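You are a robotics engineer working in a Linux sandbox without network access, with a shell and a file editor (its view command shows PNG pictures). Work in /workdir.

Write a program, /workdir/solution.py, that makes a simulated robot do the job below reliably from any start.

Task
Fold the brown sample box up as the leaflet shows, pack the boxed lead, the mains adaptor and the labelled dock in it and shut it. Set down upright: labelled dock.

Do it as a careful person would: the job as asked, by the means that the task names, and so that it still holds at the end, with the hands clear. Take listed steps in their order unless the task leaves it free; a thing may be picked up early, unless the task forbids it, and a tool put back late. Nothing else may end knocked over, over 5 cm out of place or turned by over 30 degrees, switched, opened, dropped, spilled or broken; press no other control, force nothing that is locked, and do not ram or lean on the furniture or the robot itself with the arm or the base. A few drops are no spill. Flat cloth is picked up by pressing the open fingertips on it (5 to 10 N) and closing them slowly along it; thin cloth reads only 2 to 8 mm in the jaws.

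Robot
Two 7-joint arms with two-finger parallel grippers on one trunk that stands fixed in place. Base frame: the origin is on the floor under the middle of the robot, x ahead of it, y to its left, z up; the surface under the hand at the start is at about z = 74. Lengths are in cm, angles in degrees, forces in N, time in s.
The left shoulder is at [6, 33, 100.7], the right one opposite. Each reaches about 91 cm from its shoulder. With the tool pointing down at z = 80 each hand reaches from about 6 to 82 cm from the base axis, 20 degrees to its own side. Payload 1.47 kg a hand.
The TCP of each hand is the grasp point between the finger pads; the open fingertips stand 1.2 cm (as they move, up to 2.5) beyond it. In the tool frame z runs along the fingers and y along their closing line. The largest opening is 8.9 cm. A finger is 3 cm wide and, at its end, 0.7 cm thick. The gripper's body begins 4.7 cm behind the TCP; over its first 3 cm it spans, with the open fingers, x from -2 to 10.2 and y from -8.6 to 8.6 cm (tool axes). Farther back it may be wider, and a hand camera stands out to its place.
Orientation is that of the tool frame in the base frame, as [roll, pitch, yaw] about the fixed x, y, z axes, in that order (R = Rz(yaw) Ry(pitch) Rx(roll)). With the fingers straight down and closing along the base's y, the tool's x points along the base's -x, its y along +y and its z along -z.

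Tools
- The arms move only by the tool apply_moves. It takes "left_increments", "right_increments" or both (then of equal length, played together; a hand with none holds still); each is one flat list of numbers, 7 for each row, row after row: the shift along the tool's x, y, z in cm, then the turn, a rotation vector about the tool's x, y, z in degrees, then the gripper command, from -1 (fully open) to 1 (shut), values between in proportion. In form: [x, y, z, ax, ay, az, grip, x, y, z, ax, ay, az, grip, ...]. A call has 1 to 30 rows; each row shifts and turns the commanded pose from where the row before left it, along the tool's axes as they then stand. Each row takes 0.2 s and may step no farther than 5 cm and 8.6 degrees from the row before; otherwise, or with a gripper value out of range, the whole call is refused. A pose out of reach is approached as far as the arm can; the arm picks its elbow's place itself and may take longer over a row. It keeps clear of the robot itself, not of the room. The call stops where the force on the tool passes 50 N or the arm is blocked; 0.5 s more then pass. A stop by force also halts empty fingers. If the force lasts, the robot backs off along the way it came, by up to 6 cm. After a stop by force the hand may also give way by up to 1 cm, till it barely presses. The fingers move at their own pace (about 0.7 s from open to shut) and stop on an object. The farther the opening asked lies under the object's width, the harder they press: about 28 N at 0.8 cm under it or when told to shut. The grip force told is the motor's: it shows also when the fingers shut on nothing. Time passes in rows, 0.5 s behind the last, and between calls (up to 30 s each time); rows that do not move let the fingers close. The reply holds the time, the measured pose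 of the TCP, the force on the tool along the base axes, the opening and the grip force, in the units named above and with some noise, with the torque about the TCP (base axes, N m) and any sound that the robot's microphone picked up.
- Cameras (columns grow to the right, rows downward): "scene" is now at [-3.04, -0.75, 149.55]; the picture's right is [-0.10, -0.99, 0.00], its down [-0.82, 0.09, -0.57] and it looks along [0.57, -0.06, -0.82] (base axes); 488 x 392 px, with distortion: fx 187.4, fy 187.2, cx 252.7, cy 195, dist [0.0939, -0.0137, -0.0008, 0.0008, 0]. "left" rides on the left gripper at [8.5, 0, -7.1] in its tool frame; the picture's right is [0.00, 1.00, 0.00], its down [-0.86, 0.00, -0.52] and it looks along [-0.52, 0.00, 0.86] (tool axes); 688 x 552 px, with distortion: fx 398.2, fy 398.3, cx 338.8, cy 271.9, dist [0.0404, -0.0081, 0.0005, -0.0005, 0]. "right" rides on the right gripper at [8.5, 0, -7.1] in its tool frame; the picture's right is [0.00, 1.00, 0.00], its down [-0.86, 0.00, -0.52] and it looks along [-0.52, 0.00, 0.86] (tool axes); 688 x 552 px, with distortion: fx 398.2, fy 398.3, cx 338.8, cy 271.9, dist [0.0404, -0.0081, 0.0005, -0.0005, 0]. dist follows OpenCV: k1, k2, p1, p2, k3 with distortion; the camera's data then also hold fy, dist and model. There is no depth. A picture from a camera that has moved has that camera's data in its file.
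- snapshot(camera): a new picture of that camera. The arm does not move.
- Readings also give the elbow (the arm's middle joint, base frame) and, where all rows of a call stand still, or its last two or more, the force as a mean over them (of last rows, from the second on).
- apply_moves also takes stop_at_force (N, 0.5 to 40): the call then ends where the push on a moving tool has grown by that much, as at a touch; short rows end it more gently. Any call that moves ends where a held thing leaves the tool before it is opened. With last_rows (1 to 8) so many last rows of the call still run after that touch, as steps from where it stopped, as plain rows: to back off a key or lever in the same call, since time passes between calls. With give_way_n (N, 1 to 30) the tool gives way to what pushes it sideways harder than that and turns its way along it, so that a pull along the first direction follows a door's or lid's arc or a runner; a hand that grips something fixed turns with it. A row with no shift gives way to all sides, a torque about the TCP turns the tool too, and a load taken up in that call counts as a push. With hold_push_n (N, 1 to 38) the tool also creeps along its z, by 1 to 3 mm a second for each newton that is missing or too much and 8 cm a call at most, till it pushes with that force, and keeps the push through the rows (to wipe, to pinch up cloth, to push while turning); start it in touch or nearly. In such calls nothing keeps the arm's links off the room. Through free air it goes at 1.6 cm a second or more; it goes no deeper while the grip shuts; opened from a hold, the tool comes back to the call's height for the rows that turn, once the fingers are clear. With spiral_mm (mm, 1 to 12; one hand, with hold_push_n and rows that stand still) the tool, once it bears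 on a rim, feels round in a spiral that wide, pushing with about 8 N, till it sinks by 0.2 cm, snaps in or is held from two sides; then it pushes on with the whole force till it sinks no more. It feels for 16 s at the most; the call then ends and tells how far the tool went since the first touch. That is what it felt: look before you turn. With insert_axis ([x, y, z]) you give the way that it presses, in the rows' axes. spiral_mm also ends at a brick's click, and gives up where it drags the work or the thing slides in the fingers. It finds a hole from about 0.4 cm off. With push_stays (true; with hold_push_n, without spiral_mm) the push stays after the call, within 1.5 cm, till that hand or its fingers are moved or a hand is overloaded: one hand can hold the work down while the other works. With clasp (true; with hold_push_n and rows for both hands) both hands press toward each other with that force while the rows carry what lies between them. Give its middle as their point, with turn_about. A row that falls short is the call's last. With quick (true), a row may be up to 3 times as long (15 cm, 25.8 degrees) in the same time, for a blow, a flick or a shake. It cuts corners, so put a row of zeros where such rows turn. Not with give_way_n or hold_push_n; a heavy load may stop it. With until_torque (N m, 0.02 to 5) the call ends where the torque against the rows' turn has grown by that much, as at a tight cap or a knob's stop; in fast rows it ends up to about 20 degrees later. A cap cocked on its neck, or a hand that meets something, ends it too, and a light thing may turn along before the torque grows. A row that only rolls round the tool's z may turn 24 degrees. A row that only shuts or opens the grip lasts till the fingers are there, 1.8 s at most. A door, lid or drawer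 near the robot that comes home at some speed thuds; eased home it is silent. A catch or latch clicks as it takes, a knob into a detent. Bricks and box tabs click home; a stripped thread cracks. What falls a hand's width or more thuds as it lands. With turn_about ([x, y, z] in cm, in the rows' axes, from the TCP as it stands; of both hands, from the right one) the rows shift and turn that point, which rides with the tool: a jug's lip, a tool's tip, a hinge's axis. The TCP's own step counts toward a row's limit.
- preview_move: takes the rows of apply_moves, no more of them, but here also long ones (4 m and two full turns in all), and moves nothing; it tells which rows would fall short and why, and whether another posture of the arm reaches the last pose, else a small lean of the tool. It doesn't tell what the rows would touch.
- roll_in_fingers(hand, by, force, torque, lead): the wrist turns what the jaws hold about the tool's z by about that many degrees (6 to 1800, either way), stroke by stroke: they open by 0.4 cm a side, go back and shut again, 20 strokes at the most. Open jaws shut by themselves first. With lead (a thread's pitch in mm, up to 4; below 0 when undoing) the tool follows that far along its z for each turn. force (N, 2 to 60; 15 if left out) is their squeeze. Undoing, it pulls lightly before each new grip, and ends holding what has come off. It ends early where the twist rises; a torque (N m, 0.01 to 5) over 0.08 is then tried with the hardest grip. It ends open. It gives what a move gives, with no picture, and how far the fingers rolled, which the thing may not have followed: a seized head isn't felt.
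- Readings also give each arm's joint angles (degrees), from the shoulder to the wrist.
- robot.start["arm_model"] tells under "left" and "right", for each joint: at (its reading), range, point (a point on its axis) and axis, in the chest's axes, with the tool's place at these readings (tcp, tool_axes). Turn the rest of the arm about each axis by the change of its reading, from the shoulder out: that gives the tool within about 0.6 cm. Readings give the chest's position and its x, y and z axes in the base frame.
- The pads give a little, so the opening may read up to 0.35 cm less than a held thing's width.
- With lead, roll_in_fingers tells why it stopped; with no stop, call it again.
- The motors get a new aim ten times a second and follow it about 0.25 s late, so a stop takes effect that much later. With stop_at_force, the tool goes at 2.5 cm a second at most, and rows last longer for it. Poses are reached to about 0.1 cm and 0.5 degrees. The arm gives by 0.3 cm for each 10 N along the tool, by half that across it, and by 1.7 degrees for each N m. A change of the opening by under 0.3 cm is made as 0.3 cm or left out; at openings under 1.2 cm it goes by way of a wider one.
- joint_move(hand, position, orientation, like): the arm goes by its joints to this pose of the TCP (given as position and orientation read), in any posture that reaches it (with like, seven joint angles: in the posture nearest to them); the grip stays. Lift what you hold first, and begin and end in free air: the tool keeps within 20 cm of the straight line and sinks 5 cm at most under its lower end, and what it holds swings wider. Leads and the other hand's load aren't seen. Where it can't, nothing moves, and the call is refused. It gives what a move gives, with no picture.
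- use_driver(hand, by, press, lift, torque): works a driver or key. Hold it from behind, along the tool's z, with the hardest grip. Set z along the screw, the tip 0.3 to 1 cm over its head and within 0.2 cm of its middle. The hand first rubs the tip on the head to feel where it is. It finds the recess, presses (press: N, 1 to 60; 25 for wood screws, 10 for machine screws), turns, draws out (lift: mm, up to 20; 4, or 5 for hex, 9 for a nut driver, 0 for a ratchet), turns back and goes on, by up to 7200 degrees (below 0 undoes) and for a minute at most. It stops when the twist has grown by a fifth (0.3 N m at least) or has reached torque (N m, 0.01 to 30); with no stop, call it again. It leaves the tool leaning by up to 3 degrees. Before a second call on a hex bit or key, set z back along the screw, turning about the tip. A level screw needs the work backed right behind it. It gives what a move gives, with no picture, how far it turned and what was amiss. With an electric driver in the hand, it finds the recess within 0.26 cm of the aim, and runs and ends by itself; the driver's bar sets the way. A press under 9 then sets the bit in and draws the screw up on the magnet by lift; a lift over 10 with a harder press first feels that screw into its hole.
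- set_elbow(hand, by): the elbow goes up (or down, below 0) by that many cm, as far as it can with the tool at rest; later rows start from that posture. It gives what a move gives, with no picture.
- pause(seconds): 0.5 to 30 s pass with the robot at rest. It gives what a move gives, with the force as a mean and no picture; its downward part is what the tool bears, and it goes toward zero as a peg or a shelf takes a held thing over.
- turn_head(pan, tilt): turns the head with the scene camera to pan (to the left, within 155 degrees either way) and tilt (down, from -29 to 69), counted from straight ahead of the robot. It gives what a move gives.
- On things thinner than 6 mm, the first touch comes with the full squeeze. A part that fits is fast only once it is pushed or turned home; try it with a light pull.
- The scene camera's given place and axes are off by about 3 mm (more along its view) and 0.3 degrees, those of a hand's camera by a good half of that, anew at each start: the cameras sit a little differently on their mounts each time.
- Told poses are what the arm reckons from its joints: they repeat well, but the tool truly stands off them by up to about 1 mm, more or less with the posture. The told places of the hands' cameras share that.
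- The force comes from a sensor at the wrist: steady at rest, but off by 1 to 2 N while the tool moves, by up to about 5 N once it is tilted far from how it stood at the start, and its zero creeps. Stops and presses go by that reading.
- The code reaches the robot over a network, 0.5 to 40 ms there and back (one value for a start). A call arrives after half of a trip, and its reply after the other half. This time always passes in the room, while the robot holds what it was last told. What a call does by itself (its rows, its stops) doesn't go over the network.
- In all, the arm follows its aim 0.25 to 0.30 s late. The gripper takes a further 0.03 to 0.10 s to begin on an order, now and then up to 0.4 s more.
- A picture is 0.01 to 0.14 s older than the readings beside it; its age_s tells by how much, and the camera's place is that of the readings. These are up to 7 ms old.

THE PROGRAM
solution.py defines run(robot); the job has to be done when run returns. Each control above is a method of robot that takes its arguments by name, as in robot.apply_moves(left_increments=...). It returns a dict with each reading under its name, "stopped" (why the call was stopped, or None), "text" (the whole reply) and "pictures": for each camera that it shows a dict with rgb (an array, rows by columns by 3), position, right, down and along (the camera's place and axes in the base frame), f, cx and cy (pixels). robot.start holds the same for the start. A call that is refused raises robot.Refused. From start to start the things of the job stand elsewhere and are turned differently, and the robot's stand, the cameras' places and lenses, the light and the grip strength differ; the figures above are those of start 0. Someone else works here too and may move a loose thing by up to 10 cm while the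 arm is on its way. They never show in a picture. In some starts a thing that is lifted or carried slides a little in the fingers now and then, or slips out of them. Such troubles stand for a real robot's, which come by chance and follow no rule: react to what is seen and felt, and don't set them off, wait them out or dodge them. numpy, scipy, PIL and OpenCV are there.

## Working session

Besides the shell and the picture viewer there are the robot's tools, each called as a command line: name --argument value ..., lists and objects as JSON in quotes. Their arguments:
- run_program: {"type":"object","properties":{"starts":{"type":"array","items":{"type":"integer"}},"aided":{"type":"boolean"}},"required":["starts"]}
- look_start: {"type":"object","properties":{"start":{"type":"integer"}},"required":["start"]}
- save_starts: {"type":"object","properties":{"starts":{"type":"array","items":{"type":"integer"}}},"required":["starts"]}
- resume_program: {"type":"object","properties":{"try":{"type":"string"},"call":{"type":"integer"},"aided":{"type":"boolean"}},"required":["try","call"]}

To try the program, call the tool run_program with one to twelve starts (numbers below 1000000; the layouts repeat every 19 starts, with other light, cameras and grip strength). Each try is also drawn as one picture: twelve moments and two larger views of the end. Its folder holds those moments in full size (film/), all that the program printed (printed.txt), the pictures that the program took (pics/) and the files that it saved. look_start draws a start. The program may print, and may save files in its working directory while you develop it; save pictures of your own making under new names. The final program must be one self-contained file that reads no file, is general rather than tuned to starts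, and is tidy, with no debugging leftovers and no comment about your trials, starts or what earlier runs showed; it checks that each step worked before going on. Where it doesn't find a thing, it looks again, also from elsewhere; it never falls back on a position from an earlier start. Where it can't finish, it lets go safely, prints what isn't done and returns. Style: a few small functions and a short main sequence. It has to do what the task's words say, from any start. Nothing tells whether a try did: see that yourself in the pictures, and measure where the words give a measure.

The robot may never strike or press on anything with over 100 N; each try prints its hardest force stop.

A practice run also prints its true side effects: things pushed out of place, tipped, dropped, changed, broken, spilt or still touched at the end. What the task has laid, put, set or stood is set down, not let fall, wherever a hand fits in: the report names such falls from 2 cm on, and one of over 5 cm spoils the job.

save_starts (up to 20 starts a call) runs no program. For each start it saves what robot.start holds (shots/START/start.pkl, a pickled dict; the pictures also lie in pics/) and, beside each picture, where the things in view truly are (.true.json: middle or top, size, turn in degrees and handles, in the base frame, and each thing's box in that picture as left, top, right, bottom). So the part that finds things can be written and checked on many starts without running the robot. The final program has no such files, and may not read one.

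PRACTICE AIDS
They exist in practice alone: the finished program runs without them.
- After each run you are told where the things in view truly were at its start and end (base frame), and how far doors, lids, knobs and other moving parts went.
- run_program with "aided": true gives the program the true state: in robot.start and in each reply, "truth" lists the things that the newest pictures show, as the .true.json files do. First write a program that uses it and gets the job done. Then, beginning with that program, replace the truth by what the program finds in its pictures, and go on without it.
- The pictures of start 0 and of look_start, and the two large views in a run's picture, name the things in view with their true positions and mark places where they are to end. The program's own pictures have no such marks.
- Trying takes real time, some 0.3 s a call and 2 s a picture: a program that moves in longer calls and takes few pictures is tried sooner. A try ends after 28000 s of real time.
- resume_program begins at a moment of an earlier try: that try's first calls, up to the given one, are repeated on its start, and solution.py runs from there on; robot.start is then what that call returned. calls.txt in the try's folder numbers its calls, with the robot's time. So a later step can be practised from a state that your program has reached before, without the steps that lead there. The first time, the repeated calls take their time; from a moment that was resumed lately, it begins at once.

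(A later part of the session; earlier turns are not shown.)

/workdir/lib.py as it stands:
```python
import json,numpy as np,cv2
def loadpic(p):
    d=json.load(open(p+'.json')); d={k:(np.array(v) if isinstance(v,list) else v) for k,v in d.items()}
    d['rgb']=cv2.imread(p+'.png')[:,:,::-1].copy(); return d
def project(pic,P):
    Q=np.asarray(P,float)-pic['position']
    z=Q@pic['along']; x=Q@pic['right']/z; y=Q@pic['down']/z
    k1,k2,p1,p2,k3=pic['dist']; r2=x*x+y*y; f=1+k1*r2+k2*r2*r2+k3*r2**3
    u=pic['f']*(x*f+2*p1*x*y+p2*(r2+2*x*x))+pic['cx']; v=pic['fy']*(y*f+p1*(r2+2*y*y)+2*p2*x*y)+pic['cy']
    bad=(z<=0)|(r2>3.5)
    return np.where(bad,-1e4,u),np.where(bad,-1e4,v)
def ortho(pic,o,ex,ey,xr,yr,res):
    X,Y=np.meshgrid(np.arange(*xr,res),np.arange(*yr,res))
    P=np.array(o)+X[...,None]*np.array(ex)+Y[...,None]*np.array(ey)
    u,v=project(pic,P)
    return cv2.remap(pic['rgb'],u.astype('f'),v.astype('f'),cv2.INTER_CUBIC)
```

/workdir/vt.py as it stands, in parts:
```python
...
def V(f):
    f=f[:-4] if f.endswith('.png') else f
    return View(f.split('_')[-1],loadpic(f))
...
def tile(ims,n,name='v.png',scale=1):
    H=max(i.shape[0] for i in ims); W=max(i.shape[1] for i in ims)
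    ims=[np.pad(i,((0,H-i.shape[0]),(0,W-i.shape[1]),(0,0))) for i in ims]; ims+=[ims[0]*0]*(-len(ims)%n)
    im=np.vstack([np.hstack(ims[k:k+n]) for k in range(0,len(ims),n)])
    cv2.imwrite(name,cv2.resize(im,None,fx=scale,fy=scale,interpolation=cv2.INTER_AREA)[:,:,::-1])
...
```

```bash
cd /workdir && ls runs; for r in 030 031 032 035 037; do echo "== $r"; sed -n '/^def run/,$p' runs/${r}_start*/solution.py; done; cat runs/032_start5/printed.txt | tail -60
```

```text
002_start4
003_start4
004_start4
005_start4
006_start7
007_start4
008_start4
009_start4
010_start4
011_start4
012_start4
013_start4
014_start7
015_start4
016_start4
017_start18
018_start18
019_start18
020_start18
021_start18
022_start18
023_start18
024_start18
025_start18
026_start18
027_start18
028_start18
029_start18
030_start18
031_start5
031_start7
032_start5
033_start5
034_start5
035_start5
036_start5
037_start5
038_start5
039_start5
040_start5
== 030
def run(robot):
    b=Job(robot); b.locate(); b.mute=('lbe','rbe','rfe','rs=')
    b.up('right',14); b.up('left',12); b.locate()
    b.hold(-1,u=4,force=24)
    front_crease(b); front_roll(b)
    b.snap('left')
== 031
def run(robot):
    b=Job(robot); b.locate(); log=b.log; b.log=lambda t,*a,**k: log(t,*a,**k) if t in('top','off') else 0
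    b.jm('left',*b.W((12,0,22),frame(DOWN,X),0)[:2])
    b.hold(-1,force=26)
    side(b,1,1,158); b.locate()
    side(b,1,-1,158); b.locate(); b.log=lambda *a,**k:0
    b.up('right',10); b.hold(-1,u=22,lean=15,force=15,jump=False)
    ear(b,1,-1); ear(b,1,1)
    b.up('right',12); b.hold(1,u=18,lean=15,force=15)
    ear(b,-1,-1); ear(b,-1,1)
    b.up('right',14); b.up('left',12); b.locate(); log('ears'); b.log=log; b.mute=('lbe','rbe')
    b.hold(-1,u=4,force=24)
    front(b)
    b.snap('left')
import numpy as np, pickle
from scipy.spatial.transform import Rotation as Rot
np.set_printoptions(precision=2,suppress=True,linewidth=200)
def unit(v): v=np.array(v,float); return v/np.linalg.norm(v)
def frame(z,x):
    z=unit(z);x=np.array(x,float);x=unit(x-z*(x@z)); return np.c_[x,np.cross(z,x),z]
def rot(axis,deg): return Rot.from_rotvec(unit(axis)*np.radians(deg)).as_matrix()
def rpy(R): return list(Rot.from_matrix(R).as_euler('xyz',degrees=True))
def reach(w): return np.sqrt(5.5**2-(3.5465-(8.89-w)/2)**2)-2.99
class Bot:
    def __init__(s,robot):
        s.robot=robot; s.r=robot.start; s.p={}; s.R={}; s.w={}
        for h in('left','right'): s.sync(h); s.w[h]=s.r[h+'_opening'] if s.r[h+'_opening']>0.5 else 0
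        s.T={}; s.note(s.r); s.K={h:Kin(MODEL,h) for h in('left','right')}
    def note(s,r):
        s.r={**s.r,**r}
        for h in('left','right'):
            if h+'_force' in r and h+'_mean force' not in r: s.r.pop(h+'_mean force',None)
        for t in r.get('truth',[]) if isinstance(r.get('truth',[]),list) else r['truth']['things']: s.T[t['name'].replace('brown sample box ','')]=t
    def sync(s,h):
        s.p[h]=np.array(s.r[h+'_position']); s.R[h]=Rot.from_euler('xyz',s.r[h+'_orientation'],degrees=True).as_matrix()
    def jm(s,h,p,R,like=None):
        q,e=s.K[h].ik(np.array(p,float),R)
        if e>0.1: print('   ik error',h,p,e)
        kw={'like':[float(x) for x in np.degrees(q)]}
        s.note(s.robot.joint_move(hand=h,position=list(map(float,p)),orientation=rpy(R),**kw)); s.p[h]=np.array(p,float); s.R[h]=R
    def rows(s,h,way,step,turn):
        p,R,w=s.p[h],s.R[h],s.w[h]; out=[]
        for q,Q,ww in way:
            q=np.array(q,float); rv=Rot.from_matrix(R.T@Q).as_rotvec()
            n=max(1,int(np.ceil(max(np.linalg.norm(q-p)/step,np.degrees(np.linalg.norm(rv))/turn)-1e-6)))
            for i in range(1,n+1): out.append((p+(q-p)*i/n,R@Rot.from_rotvec(rv*i/n).as_matrix(),w+(ww-w)*i/n))
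            p,R,w=q,Q,ww
        return out
    def go(s,step=3,turn=8,settle=0,opts={},**ways):
        P={h:s.rows(h,w,step,turn) for h,w in ways.items()}
        n=max(map(len,P.values()))+settle
        for h in P: P[h]+= [P[h][-1]]*(n-len(P[h]))
        for i in range(0,n,30):
            kw={}
            for h in P:
                inc=[]
                for q,Q,w in P[h][i:i+30]:
                    inc+=[*(s.R[h].T@(q-s.p[h])),*Rot.from_matrix(s.R[h].T@Q).as_rotvec(degrees=True),float(np.clip(1-2*w/8.89,-1,1))]
                    s.p[h],s.R[h],s.w[h]=q,Q,w
                kw[h+'_increments']=[float(x) for x in inc]
            s.note(s.robot.apply_moves(**kw,**opts))
            odd=[l for l in s.r['text'].split('\n') if not l.startswith(('t:','left_','right_','chest','head','stopped','STOPPED','stops so far')) and 'joints allow' not in l and 'as much as was asked' not in l]
            if odd: print('   !!',odd)
            if any('out of reach' in l for l in odd): raise RuntimeError('short')
            if s.r['stopped'] or 'hold_push_n' in opts:
                if s.r['stopped'] and 'as much as was asked' not in s.r['stopped']: print('   stopped:',s.r['stopped'])
                for h in P: s.sync(h)
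                if s.r['stopped']: break
        return s.r
    def snap(s,c):
        s.note(s.robot.snapshot(camera=c)); return s.r['pictures'][c]
    def show(s,tag,h=None):
        t=s.r.get('truth',[]); t=t if isinstance(t,list) else t['things']
        a=' '.join(f"{''.join(w[0] for w in x['name'].split()[3:])}={x['now']:.0f}" for x in t if 'now' in x)
        b=[(x['centre'],x['yaw'],x['tilt']) for x in t if x['name']=='brown sample box']
        m='' if h is None else f"{h[0]} p={np.array(s.r[h+'_position'])} err={np.array(s.r[h+'_position'])-s.p[h]} F={np.array(s.r.get(h+'_mean force',s.r[h+'_force']))} w={s.r[h+'_opening']}"
        print(tag,m,a,b)
    def boxframe(s):
        b=s.T['brown sample box']; a=np.radians(b['yaw']-90)
        return np.array([*b['centre'][:2],74.0]),np.array([[np.cos(a),-np.sin(a),0],[np.sin(a),np.cos(a),0],[0,0,1]])
MODEL={'arm_model': {'left': {'at': [26.5, 4.8, 10.92, 92.95, -0.91, 82.24, -142.4], 'range': [[-175.0, 175.0], [-116.0, 118.0], [-175.0, 175.0], [-3.0, 181.0], [-175.0, 175.0], [-95.0, 178.0], [-175.0, 175.0]], 'point': [[6.0, 33.0, 0.0], [6.0, 33.0, 0.0], [8.2, 31.9, 29.2], [12.35, 28.72, 28.77], [40.17, 7.52, 31.88], [40.17, 7.52, 31.88], [46.21, 2.88, 22.19]], 'axis': [[0.0, 0.0, -1.0], [0.4463, 0.8949, 0.0], [-0.075, 0.0374, -0.9965], [0.6071, 0.7944, -0.0159], [-0.7861, 0.6035, 0.1334], [0.6089, 0.7933, -0.0002], [-0.0011, 0.0011, 1.0]], 'slides': [False, False, False, False, False, False, False], 'tcp': [46.23, 2.87, 7.21], 'tool_axes': [[-1.0, -0.0016, -0.0011], [-0.0016, 1.0, -0.0011], [0.0011, -0.0011, -1.0]]}, 'right': {'at': [-88.81, -28.48, 65.4, 106.7, 25.71, 86.37, 151.94], 'range': [[-175.0, 175.0], [-116.0, 118.0], [-175.0, 175.0], [-3.0, 181.0], [-175.0, 175.0], [-95.0, 178.0], [-175.0, 175.0]], 'point':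 [[6.0, -33.0, 0.0], [6.0, -33.0, 0.0], [5.71, -19.03, 25.75], [10.52, -20.85, 26.8], [42.66, -34.16, 31.63], [42.66, -34.16, 31.63], [49.37, -37.75, 21.93]], 'axis': [[0.0, 0.0, 1.0], [0.9998, 0.0207, 0.0], [-0.0099, 0.4767, 0.879], [0.3997, 0.8076, -0.4335], [0.8808, -0.4694, -0.0624], [0.4703, 0.8825, -0.0007], [0.0005, -0.001, -1.0]], 'slides': [False, False, False, False, False, False, False], 'tcp': [49.38, -37.76, 6.95], 'tool_axes': [[-1.0, -0.0002, -0.0005], [-0.0002, 1.0, -0.001], [0.0005, -0.001, -1.0]]}}, 'chest position': [-0.0, 0.0, 100.71]}

class Kin:
    def __init__(s,start,h):
        m=start['arm_model'][h]; C=np.array(start['chest position']); s.h=h
        s.q0=np.radians(m['at']); s.pt=np.array(m['point'])+C; s.ax=np.array([unit(a) for a in m['axis']])
        s.tcp=np.array(m['tcp'])+C; s.R0=Rot.from_matrix(np.array(m['tool_axes']).T).as_matrix(); s.lim=np.radians(m['range'])
    def fk(s,q):
        Rs=Rot.from_rotvec(s.ax*(q-s.q0)[:,None]).as_matrix()
        R=np.eye(3); t=np.zeros(3); pts=[]; axs=[]
        for i in range(7):
            pts.append(R@s.pt[i]+t); axs.append(R@s.ax[i])
            t=t+R@(s.pt[i]-Rs[i]@s.pt[i]); R=R@Rs[i]
        return R@s.tcp+t,R@s.R0,np.array(pts),np.array(axs)
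    def ik(s,p,R,q=None,pull=0.3):
        """posture with the elbow up (joint 3 near 0)"""
        if q is None:
            d=p-25*R[:,2]-s.pt[0]; az=np.arctan2(d[1],d[0])*s.ax[0,2]
            q=np.array([az,0,0,1.5,0,1.4,0.])
            _,Q,_,axs=s.fk(q); x=R[:,0]
            q[6]=np.arctan2(np.cross(Q[:,0],x)@axs[6],Q[:,0]@x)
        q=q.copy()
        for it in range(60):
            pp,Q,pts,axs=s.fk(q)
            e=np.r_[(p-pp)/30,Rot.from_matrix(R@Q.T).as_rotvec()]
            J=np.r_[np.cross(axs,pp-pts).T/30,axs.T]
            Ji=J.T@np.linalg.inv(J@J.T+1e-3*np.eye(6))
            g=np.zeros(7); g[2]=-q[2]*pull*(it<45)
            d=Ji@e+g-Ji@(J@g); d*=min(1,0.4/max(1e-9,np.abs(d).max()))
            q=np.clip(q+d,s.lim[:,0],s.lim[:,1])
        return q,np.linalg.norm(e)*30
X,Y,Z=np.eye(3)
DOWN=-Z
class Job(Bot):
    def locate(s):
        s.o,s.B=s.boxframe()
    def hand(s,e): return 'left' if e*s.B[1,0]>0 else 'right'
    def W(s,p,R,w,loc=(0,0,0)):
        """waypoint: the point loc (from the middle of the fingertips, tool axes) at p, in box axes"""
        Q=s.B@R
        return s.o+s.B@np.array(p,float)-Q@(np.array(loc,float)+[0,0,reach(w)]),Q,w
    def tip(s,h,loc=(0,0,0)):
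        Q=Rot.from_euler('xyz',s.r[h+'_orientation'],degrees=True).as_matrix()
        return s.B.T@(s.r[h+'_position']+Q@(np.array(loc,float)+[0,0,reach(max(0,s.r[h+'_opening']))])-s.o)
    def F(s,h): return s.B.T@np.array(s.r.get(h+'_mean force',s.r[h+'_force']))
    def mv(s,h,*way,**k): return s.go(**{h:list(way)},**k)
    def log(s,tag,h=None,loc=(0,0,0)):
        t=s.r.get('truth',[])
        a=' '.join(sorted(f"{''.join(w[0] for w in x['name'].split()[3:])}={x['now']:.0f}" for x in t if 'now' in x and abs(x['now'])>0.7))
        b=s.T['brown sample box']; d=s.B.T@(b['centre']-s.o)
        a=' '.join(x for x in a.split() if x[:3] not in getattr(s,'mute',()))
        print(tag,'' if h is None else f"{s.tip(h,loc).round(1)} F{s.F(h).round(0)}",a,d.round(1),b['yaw'],b['tilt'] or '')
    def hold(s,e,u=5,v=0,lean=30,force=28,jump=True):
        h=s.hand(e); R=rot(Y,e*lean)@frame(DOWN,e*X); loc=(1.6,0,0)
        if jump: s.jm(h,*s.W((e*(u+3),v,14),R,0,loc)[:2])
        s.mv(h,s.W((e*u,v,8),R,0,loc),s.W((e*u,v,1),R,0,loc),settle=2)
        s.mv(h,s.W((e*u,v,-1),R,0,loc),step=0.2,opts={'stop_at_force':3})
        s.mv(h,(s.p[h],s.R[h],0),settle=5,opts={'hold_push_n':force,'push_stays':True,'insert_axis':[float(x) for x in s.R[h].T@DOWN]}); s.locate()
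    def up(s,h,z=14):
        p=s.p[h].copy(); p[2]=74+z
        s.mv(h,(p,s.R[h],s.w[h]))
def cs(a): return np.array([np.cos(np.radians(a)),np.sin(np.radians(a))])
def slide(b,e,o,yaw):
    """press on the base with open fingers and move it to o, front direction yaw"""
    b.locate(); h=b.hand(e); R=frame(DOWN,e*X); w=8.0
    b.jm(h,*b.W((0,0,14),R,w)[:2])
    b.mv(h,b.W((0,0,1),R,w),settle=2)
    b.mv(h,b.W((0,0,-1),R,w),step=0.2,opts={'stop_at_force':3})
    z=b.tip(h)[2]
    b.mv(h,b.W((0,0,z-0.5),R,w),step=0.2,settle=2); b.log('pressed',h)
    b.o=np.array([*o,74.]); b.B=rot(Z,yaw)
    b.mv(h,b.W((0,0,z-0.5),R,w),step=0.8,turn=3,settle=2); b.log('slid',h)
    b.up(h); b.locate()
class Fold:
    """a crease on the table: hinge point H, outward direction n, panel length L, worked by the back of the shut fingers"""
    def __init__(f,b,h,H,n,L,x):
        f.b,f.h,f.H,f.n,f.L=b,h,np.array(H,float),np.array(n,float),L
        f.R=frame(DOWN,x); f.loc=(0,-np.sign(f.R[:,1]@f.n)*0.6,0)
    def W(f,r,z): return f.b.W(f.H+r*f.n+z*Z,f.R,0,f.loc)
    def log(f,t): f.b.log(t,f.h,f.loc)
    def lift(f,P=10,top=55,v=True,stages=(20,40)):
        b,h,L=f.b,f.h,f.L; t=f.R[:,0]; yaw=np.cross(t,f.n)
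        A=np.add(f.loc,(-1.6,0,0)); B=np.add(f.loc,(1.6,0,0))
        W=lambda r,z:b.W(f.H-1.6*t+r*f.n+z*Z,rot(yaw,5)@f.R,0,A)
        b.mv(h,W(L+0.9,10),W(L+0.9,0.5),step=4,settle=1)
        b.mv(h,W(L+0.9,0.1),step=0.2)
        push={'hold_push_n':4}
        def shift(ds,**k):
            p=b.p[h].copy(); b.mv(h,*[(p+b.B@(r*f.n+z*Z),b.R[h],0) for r,z in ds],**k)
        def turn(loc,axis,deg,dz=0,dr=0):
            c=np.add(loc,(0,0,reach(0))); Q=rot(b.B@axis,deg)@b.R[h]
            b.mv(h,(b.p[h]+b.R[h]@c-Q@c+dz*Z+dr*b.B@f.n,Q,0),turn=2.5)
        shift([(0,0)],settle=2,opts=push)
        for i in range(8):
            F=b.F(h); need=P-(F@f.n-0.4*F[2])
            if need<1.5: break
            shift([(-(0.9 if i==0 else min(0.6,need*0.06)),0)],step=0.1,settle=1,opts=push)
        f.log('  in')
        turn(B,np.cross(Z,t),10,0.1); f.log('rolled')
        turn(A,yaw,-10,0.1,0.25); f.log('yawed')
        a0=np.degrees(0.6/L)
        for a1 in (*stages,top):
            shift([tuple(L*(cs(a)-cs(a0))) for a in np.linspace(a0,a1,6)[1:]],step=0.6); a0=a1
            f.log('lifted')
        shift([(2.5,0),(4,0)],step=1,settle=1); b.sync(h); f.log('rest')
    def arc(f,a,r=5):
        c,sn=cs(a)
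        if a<90: return f.W(f.L*c+0.15*sn+0.3,max(0.5,f.L*sn-1.5))
        return f.W(r*c+0.15*sn,0.15+r*sn-0.15*c)
    def crease(f,top):
        b,h=f.b,f.h
        b.mv(h,f.W(f.L+1,5),f.W(f.L+1,1),step=2.5)
        b.mv(h,*[f.arc(a) for a in range(25,61,5)],step=0.6); f.log('60')
        b.mv(h,*[f.arc(a) for a in (70,80,*np.linspace(90,top,8))],step=1,settle=2); f.log('top')
        b.note(b.robot.pause(seconds=5))
        b.mv(h,*[f.arc(a) for a in np.linspace(top,90,4)],f.W(2,6),f.W(2,11),step=2); f.log('off')
def side(b,e,s,top=147):
    f=Fold(b,b.hand(e),(e*3,s*11.15,0),s*Y,6.35,e*X)
    f.lift()
    if b.T['right side' if s>0 else 'left side']['now']<10: raise RuntimeError('slipped')
    b.locate(); f.crease(top)
def ear(b,e,s,tilt=87,top=145):
    h=b.hand(e); d=np.array([0,s*cs(tilt)[0],cs(tilt)[1]]); H=np.array([8.15 if e>0 else -8.5,s*11.15,0.15])
    near=s*b.B[0,1]<0
    def W(a,t,w,r=4.0):
        rad=rot(d,-e*s*a)@(e*X)
        return b.W(H+r*rad+t*d,frame(-d,rad if near else -rad),w)
    b.jm(h,*W(-10,11,3)[:2])
    b.mv(h,W(-10,9,4.5),W(-10,3.5,4.5),W(-5,3.5,2.5),W(0,3.5,0.6),step=2,turn=2,settle=3); b.log('fork',h)
    b.mv(h,*[W(a,3.5,0.6) for a in np.linspace(0,top,20)[1:]],settle=2); b.log('top',h)
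    b.note(b.robot.pause(seconds=6))
    b.mv(h,*[W(a,3.5,0.6) for a in np.linspace(top,83,9)[1:]],W(83,3.5,2),W(83,12,2),step=2); b.log('off',h)
def front_crease(b):
    far=np.sign(b.B[0,1]); h=b.hand(1)
    f=Fold(b,h,(15.2,0,0),X,6.4,far*Y)
    b.jm(h,*f.W(7,12)[:2])
    f.lift(P=9,top=55); b.locate(); assert b.T['wall top']['now']>8
    f=Fold(b,h,(14.85,0,0),X,6.75,far*Y); f.crease(152); b.locate()
    f=Fold(b,h,(8.65,0,0),X,6.35,far*Y)
    b.mv(h,f.W(8,11)); f.lift(P=10,top=50); b.locate(); assert b.T['front wall']['now']>8
def front_roll(b):
    far=np.sign(b.B[0,1]); h=b.hand(1)
    def W(Po,lean,w):
        R=rot(Y,lean)@frame(DOWN,far*Y)
        return b.W((Po[0],0,Po[1]),R,w,(0,np.sign(R[0,1])*w/2,0))
    def wall(a,lean=30):
        n=np.array([cs(a)[1],-cs(a)[0]])
        if a<90-lean: return W((8.65,0.15)+6.35*cs(a)+0.15*n-1.2*cs(90-lean),lean,8.8)
        return W((8.65,0.15)+5.1*cs(a)+0.15*n,lean,8.8)
    b.up(h,14)
    b.mv(h,W((17,11),30,8.8),W((16.5,2),30,8.8),W((15.3,1),30,8.8),step=2); b.log('seat',h)
    for A in (45,60,75,88):
        b.mv(h,*[wall(a) for a in np.linspace(A-15,A,4)],step=0.5,settle=1); b.log(A,h)
    b.mv(h,W((8.95,5.1),30,5.8),*[W((8.95,5.1),30,5.8)]*3); b.log('over',h)
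    for a in range(180,271,10):
        Pi=(7.9,6.35)+4.3*cs(a)+0.15*np.array([cs(a)[1],-cs(a)[0]]); lean=20*(270-a)/90
        w=(8.9-Pi[0])/cs(lean)[0]
        b.mv(h,W((8.9,Pi[1]-w*cs(lean)[1]),lean,w),step=0.25,turn=2,settle=1); b.log(f"{a} w={b.r[h+'_opening']} g={b.r[h+'_finger_force']}",h)
    b.mv(h,(b.p[h],b.R[h],0.6),settle=4); b.log(f"w={b.r[h+'_opening']} g={b.r[h+'_finger_force']}",h)
    b.mv(h,(b.p[h],b.R[h],3),settle=4); b.up(h,14); b.log('free',h)
def front(b):
    far=np.sign(b.B[0,1]); h=b.hand(1)
    f=Fold(b,h,(8.65,0,0),X,12.95,far*Y)
    b.jm(h,*f.W(13.5,12)[:2])
    f.lift(P=10,top=50,stages=(20,35)); b.locate(); assert b.T['front wall']['now']>8
    b.mv(h,f.W(f.L+1,9),f.W(f.L+1,1.5),step=2.5)
    b.mv(h,*[f.arc(a) for a in range(20,81,5)],step=1); f.log('80')
    def top(a):
        k=np.clip((a-150)/40,0,1); c=np.array([-0.75*k,6.35]); r=5.5-0.9*k
        return f.W(*(c+r*cs(a)+0.15*np.array([cs(a)[1],-cs(a)[0]])))
    for a in range(105,271,15):
        b.mv(h,top(a-7),top(a),step=0.4,settle=1); f.log(a)
    b.mv(h,f.W(-0.7,1.8),step=0.2,settle=2); f.log('home')
    b.mv(h,f.W(-3,2),f.W(-3,12),step=1); f.log('free')
def run(robot):
    b=Job(robot); b.locate(); log=b.log; b.log=lambda t,*a,**k: log(t,*a,**k) if t in('top','off') else 0
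    b.jm('left',*b.W((12,0,22),frame(DOWN,X),0)[:2])
    b.hold(-1,force=26)
    side(b,1,1,158); b.locate()
    side(b,1,-1,158); b.locate(); b.log=lambda *a,**k:0
    b.up('right',10); b.hold(-1,u=22,lean=15,force=15,jump=False)
    ear(b,1,-1); ear(b,1,1)
    b.up('right',12); b.hold(1,u=18,lean=15,force=15)
    ear(b,-1,-1); ear(b,-1,1)
    b.up('right',14); b.up('left',12); b.locate(); log('ears'); b.log=log; b.mute=('lbe','rbe')
    b.hold(-1,u=4,force=24)
    front(b)
    b.snap('left')
== 032
def run(robot):
    b=Job(robot); b.w['left']=b.w['right']=0; b.locate(); b.mute=('lbe','rbe')
    far=np.sign(b.B[0,1]); h=b.hand(1); print(h,far)
    def W(Po,lean,w,phi=0,v=0):
        R=rot(Y,lean)@rot(X,far*phi)@frame(DOWN,far*Y)
        return b.W((Po[0],v,Po[1]),R,w,(0,np.sign(R[0,1])*w/2,0))
    def wall(a,lean=30):
        n=np.array([cs(a)[1],-cs(a)[0]])
        return W((8.65,0.15)+5.1*cs(a)+0.15*n,lean,8.8)
    b.up(h,15)
    b.mv(h,W((16,13),30,8.8),W((15,4),30,8.8),wall(48),step=2); b.log('seat',h)
    for A in (60,75,88):
        b.mv(h,*[wall(a) for a in np.linspace(A-12,A,4)],step=0.5,settle=1); b.log(A,h)
    b.mv(h,W((8.95,5.1),30,5.8),*[W((8.95,5.1),30,5.8)]*3); b.log('over',h)
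    for a in range(180,261,10):
        Pi=(7.9,6.5)+4.0*cs(a)+0.15*np.array([cs(a)[1],-cs(a)[0]]); lean=20*(260-a)/80
        w=(8.9-Pi[0])/cs(lean)[0]
        b.mv(h,W((8.9,Pi[1]-w*cs(lean)[1]),lean,w),step=0.25,turn=2,settle=1); b.log(f"{a} w={b.r[h+'_opening']} g={b.r[h+'_finger_force']}",h)
    b.mv(h,W((8.85,2.6),0,w,30,far*2),step=0.5,turn=4,settle=1); b.log(f"lean w={b.r[h+'_opening']} g={b.r[h+'_finger_force']}",h)
    b.mv(h,W((8.85,2.6),0,1.25,30,far*2),settle=3); b.log(f"w={b.r[h+'_opening']} g={b.r[h+'_finger_force']}",h)
    for z in (2.2,1.9,1.6,1.3,1.0,0.7,0.4):
        b.mv(h,W((8.85,z),0,1.25,30,far*2),step=0.15,settle=2); b.log(f"w={b.r[h+'_opening']} g={b.r[h+'_finger_force']}",h)
        if b.F(h)[2]>28: break
    b.snap('scene')
    b.mv(h,W((9.8,z+1),0,3.5,30,far*2),settle=4); b.up(h,16); b.log('free',h)
    b.snap(h)
== 035
def run(robot):
    b=Job(robot); b.w['right']=0; b.locate(); b.mute=('lfe','rfe','iw=','fw=','ls=','rs=')
    b.mv('right',b.W((-6,0,14),rot(Y,-30)@frame(DOWN,-X),0),b.W((-26,0,24),rot(Y,-30)@frame(DOWN,-X),0)); b.locate()
    R=grip_front(b); b.log('grip','left'); b.locate()
    b.jm('right',*b.W((-45,0,30),rot(Y,-45)@frame(DOWN,np.sign(b.B[0,1])*Y),0)[:2])
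    pitch(b,R); b.locate(); b.mute+=('lbe','rbe','wt=')
    raise_back(b)
    wing_fork(b,1); wing_fork(b,-1)
    flap_fork(b)
    b.snap('scene')
== 037
def run(robot):
    b=Job(robot); b.w['left']=0.3; b.w['right']=0; b.locate(); b.mute=('lfe','rfe','iw=','fw=','ls=','rs=','lbe','rbe','wt=')
    b.mv('right',b.W((-34,-14,18),frame(DOWN,-X),0))
    b.mv('left',(b.p['left'],b.R['left'],3),settle=3); b.up('left',17)
    hold_lid(b); b.log('held','left')
    wing(b,-1,lift=False); b.locate(); wing(b,1)
    b.up('left',17); b.mv('right',b.W((-36,0,18),frame(DOWN,-X),0)); b.locate()
    R=grip_front(b); b.locate(); b.snap('scene'); b.log('grip')
    lift_lid(b)
    b.snap('scene')
    shut(b)
    b.snap('scene')
left -1.0
seat [ 8.4 -0.   6.1] F[-0. -1. -0.] fw=51 iw=65 lfe=84 ls=86 rfe=86 rs=88 wt=32 [0.  0.  0.1] 171.0 
60 [ 7.6 -0.   6.7] F[ 0. -1. -1.] fw=61 iw=65 lfe=85 ls=85 rfe=86 rs=87 wt=32 [0.  0.  0.1] 171.0 
75 [ 6.4 -0.   7.2] F[ 1. -1. -1.] fw=75 iw=65 lfe=87 ls=85 rfe=88 rs=87 wt=32 [0.  0.  0.1] 171.0 
88 [ 5.3 -0.   7.4] F[ 2. -1. -0.] fw=87 iw=65 lfe=89 ls=85 rfe=89 rs=87 wt=32 [0.  0.  0.1] 171.0 
over [ 6.6 -0.   6.5] F[ 2. -2.  0.] fw=87 iw=65 lfe=89 ls=85 rfe=89 rs=87 wt=32 [0.  0.  0.1] 171.0 
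180 w=5.28 g=1.9 [ 6.5 -0.   5.7] F[ 2. -1.  1.] fw=88 iw=66 lfe=89 ls=85 rfe=89 rs=87 wt=32 [0.  0.  0.1] 171.0 
190 w=5.28 g=0.5 [ 6.5 -0.   5.3] F[ 1. -1.  2.] fw=88 iw=72 lfe=89 ls=85 rfe=89 rs=87 wt=34 [0.  0.  0.1] 171.0 
200 w=4.92 g=1.1 [ 6.6 -0.   4.7] F[ 1. -1.  2.] fw=89 iw=77 lfe=89 ls=85 rfe=90 rs=87 wt=37 [0.  0.  0.1] 171.0 
210 w=4.63 g=1.5 [ 6.7 -0.   4.2] F[ 1. -1.  2.] fw=88 iw=83 lfe=89 ls=85 rfe=89 rs=87 wt=40 [0.  0.  0.1] 171.0 
220 w=4.2 g=1.4 [ 6.9 -0.   3.8] F[ 1. -1.  2.] fw=88 iw=89 lfe=89 ls=85 rfe=89 rs=87 wt=43 [0.  0.  0.1] 171.0 
   stopped: stopped in row 3 (left hand): the held thing left the tool; the commanded pose is now the measured one
230 w=3.72 g=1.3 [ 7.1 -0.   3.4] F[-0. -0.  3.] fw=89 iw=96 lfe=89 ls=85 rfe=90 rs=87 wt=43 [0.  0.  0.1] 171.0 
240 w=3.12 g=3.3 [ 7.4 -0.1  3.2] F[1. 0. 6.] fw=89 iw=103 lfe=90 ls=85 rfe=90 rs=87 wt=44 [0.  0.  0.1] 171.0 
250 w=2.59 g=2.2 [ 7.6 -0.1  2.9] F[-1. -0.  4.] fw=89 iw=108 lfe=90 ls=86 rfe=90 rs=87 wt=47 [0.  0.  0.1] 171.0 
260 w=1.96 g=3.1 [ 7.9 -0.1  2.7] F[-2. -0.  4.] fw=90 iw=113 lfe=90 ls=87 rfe=90 rs=87 wt=52 [0.  0.  0.1] 171.0 
   stopped: stopped in row 8 (left hand): the held thing left the tool; the commanded pose is now the measured one
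lean w=1.96 g=2.7 [ 8.  -1.6  2.5] F[ 0. -2.  0.] fw=90 iw=116 lfe=90 ls=87 rfe=90 rs=87 wt=51 [0.  0.  0.1] 171.0 
w=1.36 g=3.7 [ 8.2 -1.7  2.5] F[-0.  3.  0.] fw=90 iw=120 lfe=90 ls=88 rfe=90 rs=88 wt=54 [0.  0.  0.1] 171.0 
w=1.32 g=2.8 [ 8.2 -2.   2.3] F[-0.  1.  3.] fw=90 iw=120 lfe=90 ls=88 rfe=90 rs=88 wt=55 [0.  0.  0.1] 171.0 
w=1.32 g=1.9 [ 8.2 -2.   2.1] F[-0.  0.  3.] fw=90 iw=120 lfe=90 ls=88 rfe=90 rs=88 wt=55 [0.  0.  0.1] 171.0 
   stopped: stopped in row 3 (left hand): the held thing left the tool; the commanded pose is now the measured one
w=1.32 g=2.9 [ 8.3 -2.   1.8] F[ 0. -1. -1.] fw=90 iw=120 lfe=90 ls=88 rfe=90 rs=88 wt=55 [0.  0.  0.1] 171.0 
w=1.32 g=2.2 [ 8.3 -2.   1.7] F[0. 2. 9.] fw=90 iw=120 lfe=90 ls=88 rfe=90 rs=88 wt=56 [0.  0.  0.1] 171.0 
w=1.27 g=2.0 [ 8.3 -2.   1.6] F[-0.  4. 18.] fw=90 iw=118 lfe=90 ls=88 rfe=90 rs=88 wt=58 [0.  0.  0.1] 171.0 
w=1.27 g=2.2 [ 8.3 -2.   1.5] F[-2.  6. 23.] fw=90 iw=111 lfe=90 ls=88 rfe=90 rs=88 wt=65 [0.  0.  0.1] 171.0 
w=1.32 g=2.4 [ 8.3 -2.   1.4] F[-2.  7. 28.] fw=90 iw=107 lfe=90 ls=88 rfe=90 rs=88 wt=70 [0.  0.  0.1] 171.0 
free [ 8.  -2.  13.8] F[-1. -0. -0.] fw=52 iw=71 lfe=84 ls=86 rs=88 wt=37 [0.  0.  0.1] 171.0 
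```

```bash
cd /workdir && cat runs/031_start5/printed.txt | cut -c1-170; echo ==7; cat runs/031_start7/printed.txt | cut -c1-170 | tail -32; echo ==33; cat runs/033_start5/printed.txt| cut -c1-150; echo ==34; cat runs/034_start5/printed.txt| cut -c1-150; echo ==40;  cat runs/040_start5/printed.txt| cut -c1-130
```

```text
top [3.1 6.8 2.6] F[ 2. 13. 18.] rbe=-37 rfe=-37 rs=150 [0.  0.  0.1] 170.0 
off [ 3.  13.2 11. ] F[-0. -0.  0.] rbe=-28 rfe=-28 rs=89 [0.  0.  0.1] 170.0 
top [ 3.  -6.9  2.9] F[ 1. -3. 15.] lbe=-22 lfe=-22 ls=145 rbe=-28 rfe=-28 rs=89 [0.  0.  0.1] 171.0 
off [  3.  -13.1  11.1] F[-0. -0.  0.] lbe=-12 lfe=-12 ls=86 rbe=-28 rfe=-28 rs=89 [0.  0.  0.1] 171.0 
   stopped: stopped in row 10 (right hand): the force on the tool passed its limit at 51 N (the readings are from after the stop); the commanded pose is now the measured 
   ik error right [28.76 17.18 87.57] 0.6203484269157535
ears  lbe=82 lfe=83 rbe=82 rfe=85 rs=85 [0.  0.  0.2] 171.0 
  in [21.9  0.   0.1] F[11.  1.  4.] lfe=83 ls=84 rfe=85 rs=85 [ 0.1 -0.1  0.1] 171.0 
rolled [21.9  0.1  0.3] F[12. -0.  0.] iw=1 lfe=83 ls=84 rfe=85 rs=85 wt=2 [ 0.1 -0.1  0.1] 171.0 
yawed [22.   0.1  0.3] F[13. -0.  1.] iw=2 lfe=83 ls=84 rfe=85 rs=85 wt=2 [ 0.1 -0.1  0.1] 171.0 
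lifted [21.   0.   4.3] F[8. 1. 2.] fw=9 iw=11 lfe=83 ls=84 rfe=85 rs=85 wt=12 [ 0.1 -0.1  0.1] 171.0 
lifted [19.2  0.1  7.2] F[5. 0. 2.] fw=20 iw=14 lfe=83 ls=84 rfe=85 rs=85 wt=18 [ 0.1 -0.1  0.1] 171.0 
lifted [16.8  0.   9.8] F[4. 1. 2.] fw=36 iw=13 lfe=83 ls=84 rfe=85 rs=85 wt=18 [ 0.1 -0.1  0.1] 171.0 
rest [20.6 -0.   9.6] F[-0. -0.  0.] fw=10 lfe=83 ls=84 rfe=85 rs=85 wt=5 [ 0.1 -0.1  0.1] 171.0 
80 [11.3  0.  11.2] F[ 1. -0.  1.] fw=73 iw=7 lfe=87 ls=83 rfe=87 rs=85 wt=13 [0.  0.  0.1] 171.0 
105 [ 7.3  0.  11.6] F[ 1. -0.  0.] fw=90 iw=8 lfe=91 ls=83 rfe=91 rs=85 wt=14 [0.  0.  0.1] 171.0 
120 [ 6.1 -0.  11.2] F[3. 0. 1.] fw=91 iw=12 lfe=96 ls=83 rfe=98 rs=84 wt=20 [0.  0.  0.1] 171.0 
135 [ 4.9  0.  10.3] F[ 3. -1.  2.] fw=91 iw=13 lfe=99 ls=83 rfe=102 rs=84 wt=32 [0.  0.  0.1] 171.0 
150 [ 4.1 -0.   9.3] F[3. 0. 3.] fw=91 iw=13 lfe=99 ls=83 rfe=102 rs=84 wt=46 [0.1 0.  0.1] 171.0 
165 [ 3.5 -0.   8. ] F[ 2. -0.  5.] fw=91 iw=15 lfe=100 ls=83 rfe=102 rs=84 wt=60 [0.1 0.  0.1] 171.0 
180 [ 3.4 -0.   6.8] F[1. 1. 7.] fw=91 iw=36 lfe=98 ls=84 rfe=100 rs=84 wt=57 [ 0.1 -0.1  0.1] 171.0 
195 [ 3.4 -0.2  5.6] F[1. 0. 7.] fw=91 iw=63 lfe=96 ls=84 rfe=97 rs=84 wt=47 [ 0.1 -0.1  0.1] 171.0 
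210 [ 3.8 -0.2  4.5] F[-1. -1.  6.] fw=91 iw=78 lfe=94 ls=85 rfe=94 rs=85 wt=49 [ 0.1 -0.1  0.1] 171.0 
225 [ 4.3 -0.3  3.7] F[-4.  1. 11.] fw=88 iw=93 lfe=89 ls=85 rfe=89 rs=85 wt=49 [ 0.1 -0.1  0.1] 171.0 
240 [ 4.9 -0.3  3.1] F[-11.   2.  16.] fw=89 iw=105 lfe=89 ls=86 rfe=89 rs=86 wt=50 [ 0.1 -0.1  0.1] 171.0 
255 [ 6.1 -0.3  2.4] F[-11.  -2.  10.] fw=90 iw=112 lfe=90 ls=87 rfe=90 rs=87 wt=57 [ 0.6 -0.1  0.1] 171.0 
270 [ 6.9 -0.2  2.2] F[-18.   1.  13.] fw=90 iw=114 lfe=90 ls=88 rfe=90 rs=88 wt=59 [ 1.2 -0.1  0.1] 171.0 
home [ 7.  -0.2  2.2] F[-19.   0.  11.] fw=90 iw=114 lfe=90 ls=88 rfe=90 rs=88 wt=59 [ 1.3 -0.1  0.1] 171.0 
free [ 5.6  0.  11.9] F[-0. -0.  0.] fw=52 iw=65 lfe=84 ls=86 rfe=86 rs=88 wt=32 [ 1.3 -0.1  0.1] 171.0 
==7
top [2.9 6.8 2.6] F[-1. 14. 17.] rbe=-34 rfe=-34 rs=149 [0.  0.  0.1] 178.0 
off [ 2.9 13.1 11. ] F[-0. -0.  0.] rbe=-28 rfe=-28 rs=89 [0.  0.  0.1] 178.0 
top [ 3.  -7.1  3.1] F[ 1. -3. 12.] lbe=-17 lfe=-17 ls=143 rbe=-28 rfe=-28 rs=89 [0.  0.  0.1] 179.0 
off [  3.  -13.1  11.1] F[-0.  0. -0.] lbe=-9 lfe=-9 ls=84 rbe=-28 rfe=-28 rs=89 [0.  0.  0.1] 179.0 
   stopped: stopped in row 10 (right hand): the force on the tool passed its limit at 50 N (the readings are from after the stop); the commanded pose is now the measured 
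   ik error right [66.33 12.84 87.57] 5.3291677116300304
Traceback (most recent call last):
  File "solution.py", line 250, in run
    ear(b,-1,-1); ear(b,-1,1)
    ~~~^^^^^^^^^
  File "solution.py", line 194, in ear
    b.jm(h,*W(-10,11,3)[:2])
    ~~~~^^^^^^^^^^^^^^^^^^^^
  File "solution.py", line 26, in jm
    s.note(s.robot.joint_move(hand=h,position=list(map(float,p)),orientation=rpy(R),**kw)); s.p[h]=np.array(p,float); s.R[h]=R
           ~~~~~~~~~~~~~~~~~~^^^^^^^^^^^^^^^^^^^^^^^^^^^^^^^^^^^^^^^^^^^^^^^^^^^^^^^^^^^^
Refused: it found no way there; nothing moved
==33
w=1.2 g=4.7 [ 8.3 -1.9  2.2] F[ 0.  1. -0.] fw=90 iw=121 lfe=90 ls=88 rfe=90 rs=88 wt=56 [0.  0.  0.1] 171.0 
w=1.12 g=3.5 [ 8.3 -2.1  1.8] F[-0.  0.  4.] fw=90 iw=120 lfe=90 ls=88 rfe=90 rs=88 wt=57 [0.  0.  0.1] 171.0 
w=1.12 g=2.9 [ 8.4 -2.1  1.7] F[-0.  1.  7.] fw=90 iw=120 lfe=90 ls=88 rfe=90 rs=88 wt=58 [0.  0.  0.1] 171.0 
w=1.08 g=2.8 [ 8.3 -2.1  1.6] F[-0.  3. 13.] fw=90 iw=119 lfe=90 ls=88 rfe=90 rs=88 wt=59 [0.  0.  0.1] 171.0 
w=1.03 g=2.0 [ 8.4 -2.1  1.6] F[-0.  5. 21.] fw=90 iw=116 lfe=90 ls=88 rfe=90 rs=88 wt=63 [0.  0.  0.1] 171.0 
w=1.08 g=1.6 [ 8.4 -2.1  1.5] F[-1.  7. 27.] fw=90 iw=110 lfe=90 ls=88 rfe=90 rs=88 wt=69 [0.  0.  0.1] 171.0 
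w=1.08 g=1.9 [ 8.4 -2.1  1.5] F[-1.  9. 34.] fw=90 iw=110 lfe=90 ls=88 rfe=90 rs=88 wt=69 [0.  0.  0.1] 171.0 
w=1.08 g=2.1 [ 8.4 -2.1  1.4] F[-3. 12. 42.] fw=90 iw=110 lfe=90 ls=88 rfe=90 rs=88 wt=69 [ 0.  -0.1  0.1] 171.0 
free [ 8.1 -2.  13.9] F[-1. -1. -0.] fw=52 iw=71 lfe=84 ls=86 rfe=86 rs=88 wt=38 [ 0.  -0.1  0.1] 171.0 
==34
start w=1.08 g=2.1 [89.9, 69.2, 109.6, 88.3, 88.3] [ 8.4 -2.1  1.5] F[-1.  7. 27.] fw=90 iw=110 lfe=90 ls=88 rfe=90 rs=88 wt=69 [0.  0.  0.1] 171.0 
0.7 w=0.92 g=10.2 [90.0, 70.4, 109.6, 88.3, 88.3] [ 8.4 -2.1  1.5] F[-1.  7. 26.] fw=90 iw=110 lfe=90 ls=88 rfe=90 rs=88 wt=70 [0.  0.  0.1] 171.0 
0.3 w=0.92 g=16.5 [90.0, 71.8, 108.4, 88.4, 88.4] [ 8.4 -2.1  1.5] F[ 0.  6. 26.] fw=90 iw=108 lfe=90 ls=88 rfe=90 rs=88 wt=72 [ 0.  -0.1  0.1] 171.0 
down w=0.96 g=16.4 [90.1, 73.2, 107.0, 88.5, 88.5] [ 8.4 -2.1  1.4] F[-1.  9. 33.] fw=90 iw=107 lfe=90 ls=88 rfe=90 rs=88 wt=73 [ 0.  -0.1  0.1] 171.0
   !! ['heard: click, click']
down w=0.96 g=16.2 [89.7, 80.2, 100.1, 88.7, 88.7] [ 8.4 -2.1  1.4] F[-2. 11. 39.] fw=90 iw=100 lfe=90 ls=89 rfe=90 rs=89 wt=80 [ 0.  -0.1  0.1] 171.0
up w=0.96 g=16.7 [89.7, 80.3, 100.0, 88.7, 88.7] [ 8.4 -2.1  1.4] F[-0. -3.  1.] fw=90 iw=100 lfe=90 ls=89 rfe=90 rs=89 wt=80 [ 0.  -0.1  0.1] 171.0 
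open w=3.48 g=0.2 [89.7, 79.2, 100.1, 88.7, 88.7] [ 8.3 -2.1  1.5] F[ 0. -2.  3.] fw=90 iw=100 lfe=90 ls=89 rfe=90 rs=89 wt=79 [ 0.  -0.1  0.1] 171.0 
free [ 8.4 -1.9 12.8] F[-0. -0.  0.] fw=90 iw=100 lfe=90 ls=89 rfe=90 rs=89 wt=79 [ 0.  -0.1  0.1] 171.0 
==40
start  bw=4 lf=58 wt=75 [0.  0.  0.8] -180.0 4
grip  bw=4 l=-1 lf=58 wt=75 [0.  0.  0.2] -180.0 
pitch 20 [6.5 0.1 8.1] F[-0. -0.  0.] bw=20 lf=58 wt=75 [-0.6  0.   3.1] -180.0 20
pitch 40 [ 2.8  0.1 12.8] F[-0.  0.  1.] bw=38 l=1 lf=58 wt=75 [-2.3  0.   5.8] -180.0 39
pitch 75 [-6.5  0.1 17.1] F[-0.  1.  3.] bw=74 lf=58 wt=75 [-6.7  0.   8.5] -180.0 74
down [8.3 0.2 2.4] F[-0.  0.  1.] bw=18 l=-1 lf=58 wt=75 [-0.1  0.1  0.1] 180.0 
stop [8.9 0.1 5.3] F[-1. -1. -0.] bw=18 l=-1 lf=58 wt=73 [0.  0.  0.1] 180.0 
under [-29.4  -0.    2.2] F[-1. -1.  0.] bw=19 l=-1 lf=65 wt=73 [0.1 0.  0.2] 180.0 
upright [-9.2  0.  12. ] F[-2. -1.  0.] bw=86 l=6 lf=59 wt=73 [0.1 0.  0.2] 180.0 
55 [-2.4  0.  10.6] F[-3. -1.  1.] bw=90 l=57 lf=59 wt=73 [0.1 0.  0.1] 180.0 
above [ 9.7  0.1 14.3] F[-1. -1. -1.] bw=90 l=57 lf=59 [0.3 0.  0.1] 180.0 
60 58 [ 9.3  0.  12.7] F[-0. -1. -0.] bw=90 l=60 lf=62 [0.3 0.  0.1] 180.0 
61 70 [ 8.8  0.  11.7] F[ 0. -1. -0.] bw=90 l=61 lf=74 [0.2 0.  0.1] 180.0 
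62 82 [ 8.1  0.  11. ] F[ 1. -1. -0.] bw=90 l=62 lf=86 [0.2 0.  0.1] 180.0 
63 94 [ 7.6  0.  10.5] F[ 2. -1. -0.] bw=90 l=64 lf=96 [0.2 0.  0.1] 180.0 
65 105 [7.  0.  9.9] F[ 3. -1. -1.] bw=90 l=64 lf=107 [0.2 0.  0.1] 180.0 
70 105 [7.1 0.  8.7] F[ 3. -1. -1.] bw=90 l=69 lf=110 [0.3 0.  0.1] 180.0 
75 105 [7.4 0.  7.7] F[2. 0. 4.] bw=90 l=74 lf=112 [0.5 0.  0.1] 180.0 
stop [ 9.  -0.   5.2] F[ 2. -1. -1.] bw=90 l=77 lf=98 [0.1 0.1 0.1] 180.0 
78 [ 1.6 -0.1  8.2] F[-2. -1.  2.] bw=90 l=82 lf=96 [0.1 0.1 0.1] 180.0 
83 [2.8 0.  7.5] F[-1. -0.  1.] bw=90 l=87 lf=93 [0.1 0.1 0.1] 180.0 
87 [ 3.8 -0.   6.7] F[-1. -0.  1.] bw=90 l=91 lf=90 [0.1 0.1 0.1] 180.0 
90 [ 4.4 -0.1  6.4] F[-3.  0.  6.] bw=90 l=92 lf=88 [0.1 0.1 0.1] 180.0 
pressed [ 4.5 -0.1  6.3] F[-6.  2. 12.] bw=90 l=92 lf=88 [0.1 0.1 0.1] 180.0 
end [ 4.5 -0.1 22.2] F[-1. -0. -0.] bw=90 l=92 lf=88 wt=73 [0.1 0.1 0.2] 180.0 
[73.3, 105.8, 92.3, 90.0, 87.9]
[73.3, 105.8, 92.3, 90.0, 87.9]
[73.3, 105.8, 92.3, 90.0, 87.9]
10 [ 8.  -0.1  6.8] F[-0.  3. 10.] bw=90 l=92 lf=88 wt=73 [0.  0.  0.1] 180.0 
20 [ 8.  -0.2  6.8] F[-0.  6. 19.] bw=90 l=92 lf=86 wt=75 [0.  0.  0.1] 180.0 
30 [ 7.9 -0.2  6.6] F[-1. 10. 29.] bw=90 l=93 lf=86 wt=90 [0.  0.  0.1] 180.0 
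end  bw=90 l=92 lf=86 wt=90 [-0.1 -0.   0.2] 180.0 
```

View /workdir/start0/pics/000_scene.png

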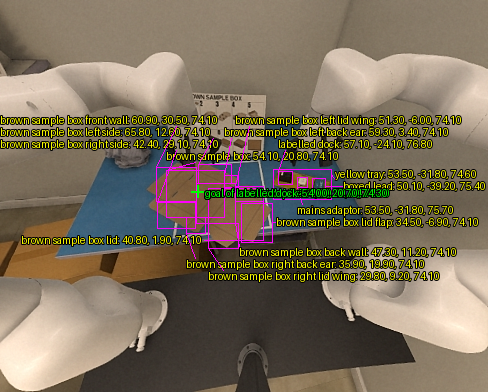

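```bash
cd /workdir && python3 - <<'E'
import json
for i in range(19):
    T={t['name']:t for t in json.load(open(f'shots/{i}/pics/000_scene.true.json'))['things']}
    s=f"{i:2d} box {T['brown sample box']['centre'][:2]} {T['brown sample box']['yaw']-90:.0f} "
    for k in('yellow tray','boxed lead','mains adaptor','labelled dock'):
        if k in T: s+=f"| {k.split()[1]} {T[k]['centre'][:2]} {T[k]['yaw']:.0f} "
    print(s)
print([ (k,T[k]) for k in('yellow tray','boxed lead','mains adaptor','labelled dock')])
import numpy as np
S={}
for i in range(19):
    for t in json.load(open(f'shots/{i}/pics/000_scene.true.json'))['things']:
        S.setdefault(t['name'],set()).add(tuple(t.get('size',())))
print({k:v for k,v in S.items() if 'sample box ' not in k})
E
```

```text
 0 box [54.1, 20.8] 55 | tray [53.5, -31.8] 155 | lead [50.1, -39.2] 157 | adaptor [53.5, -31.8] 152 | dock [57.1, -24.1] 159 
 1 box [39.5, 22.0] -251 | tray [49.2, -29.5] -54 | lead [55.9, -24.7] -52 | adaptor [49.2, -29.5] -57 | dock [42.4, -34.5] -50 
 2 box [49.3, 22.7] 54 | tray [52.7, -30.3] -96 | lead [60.9, -31.2] -94 | adaptor [52.7, -30.3] -99 | dock [44.3, -29.4] -92 
 3 box [47.6, 16.8] -241 | lead [41.6, -42.3] 121 | adaptor [48.8, -38.3] 116 | dock [56.3, -34.3] 123 
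 4 box [47.7, 21.6] -266 | tray [41.9, -33.3] -146 | lead [46.5, -40.1] -144 | adaptor [41.9, -33.3] -149 | dock [37.1, -26.3] -142 
 5 box [42.7, 27.3] 80 | tray [43.7, -29.5] -32 | lead [48.0, -22.5] -30 | adaptor [43.7, -29.5] -35 | dock [39.2, -36.8] -28 
 6 box [48.8, 29.3] -121 | tray [52.8, -26.1] -158 | lead [55.9, -33.7] -156 | adaptor [52.8, -26.1] -161 | dock [49.5, -18.2] -154 
 7 box [53.5, 25.0] 88 | tray [55.0, -26.6] -143 | lead [59.9, -33.2] -141 | adaptor [55.0, -26.6] -146 | dock [49.9, -19.8] -139 
 8 box [35.4, 20.0] 88 | tray [29.3, -35.0] 0 | lead [29.3, -26.8] 2 | adaptor [29.3, -35.0] -3 | dock [29.2, -43.5] 4 
 9 box [50.9, 33.8] -103 | tray [35.5, -19.5] -126 | lead [42.1, -24.4] -124 | adaptor [35.5, -19.5] -129 | dock [28.6, -14.6] -122 
10 box [57.1, 26.3] -110 | tray [56.7, -30.2] -169 | lead [58.2, -38.2] -167 | adaptor [56.7, -30.2] -172 | dock [55.0, -21.8] -165 
11 box [59.5, 28.0] 52 | tray [65.3, -30.1] -177 | lead [65.7, -38.3] -175 | adaptor [65.3, -30.1] 180 | dock [64.9, -21.6] -173 
12 box [57.3, 33.4] 72 | tray [42.7, -30.2] 158 | lead [39.7, -37.8] 160 | adaptor [42.7, -30.2] 155 | dock [45.9, -22.3] 162 
13 box [44.6, 25.9] -250 | tray [47.4, -27.4] -59 | lead [54.4, -23.2] -57 | adaptor [47.4, -27.4] -62 | dock [40.1, -31.7] -55 
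14 box [47.4, 26.8] -239 | tray [53.1, -25.1] -158 | lead [56.1, -32.7] -156 | adaptor [53.1, -25.1] -161 | dock [50.0, -17.2] -154 
15 box [44.5, 28.0] -266 | tray [62.4, -26.6] 6 | lead [61.6, -18.5] 8 | adaptor [62.4, -26.6] 3 | dock [63.2, -35.1] 10 
16 box [53.4, 24.5] -261 | tray [47.0, -28.2] -22 | lead [50.1, -20.6] -20 | adaptor [47.0, -28.2] -25 | dock [43.8, -36.1] -18 
17 box [42.6, 20.2] 75 | tray [48.8, -32.9] -112 | lead [56.4, -36.0] -110 | adaptor [48.8, -32.9] -115 | dock [40.9, -29.6] -108 
18 box [44.5, 24.1] 89 | lead [55.5, -32.1] -126 | adaptor [49.1, -27.0] -131 | dock [42.5, -21.7] -124 Traceback (most recent call last):
  File "<stdin>", line 8, in <module>
KeyError: 'yellow tray'
```

```bash
cd /workdir && cat > t4.py <<'E'
exec(open('vt.py').read())
ims=[]
for i in (0,1,3,5,6,8,10,11,12,14,16,17):
    v=V(f'shots/{i}/pics/000_scene'); im=np.clip(v.rgb*1.3,0,255).astype(np.uint8).transpose(1,0,2)[::-1,::-1].copy()
    cv2.putText(im,str(i),(20,60),0,2,(255,0,0),4); ims.append(im)
tile(ims,3,scale=0.42)
E
python3 t4.py
```

```text
(no output)
```

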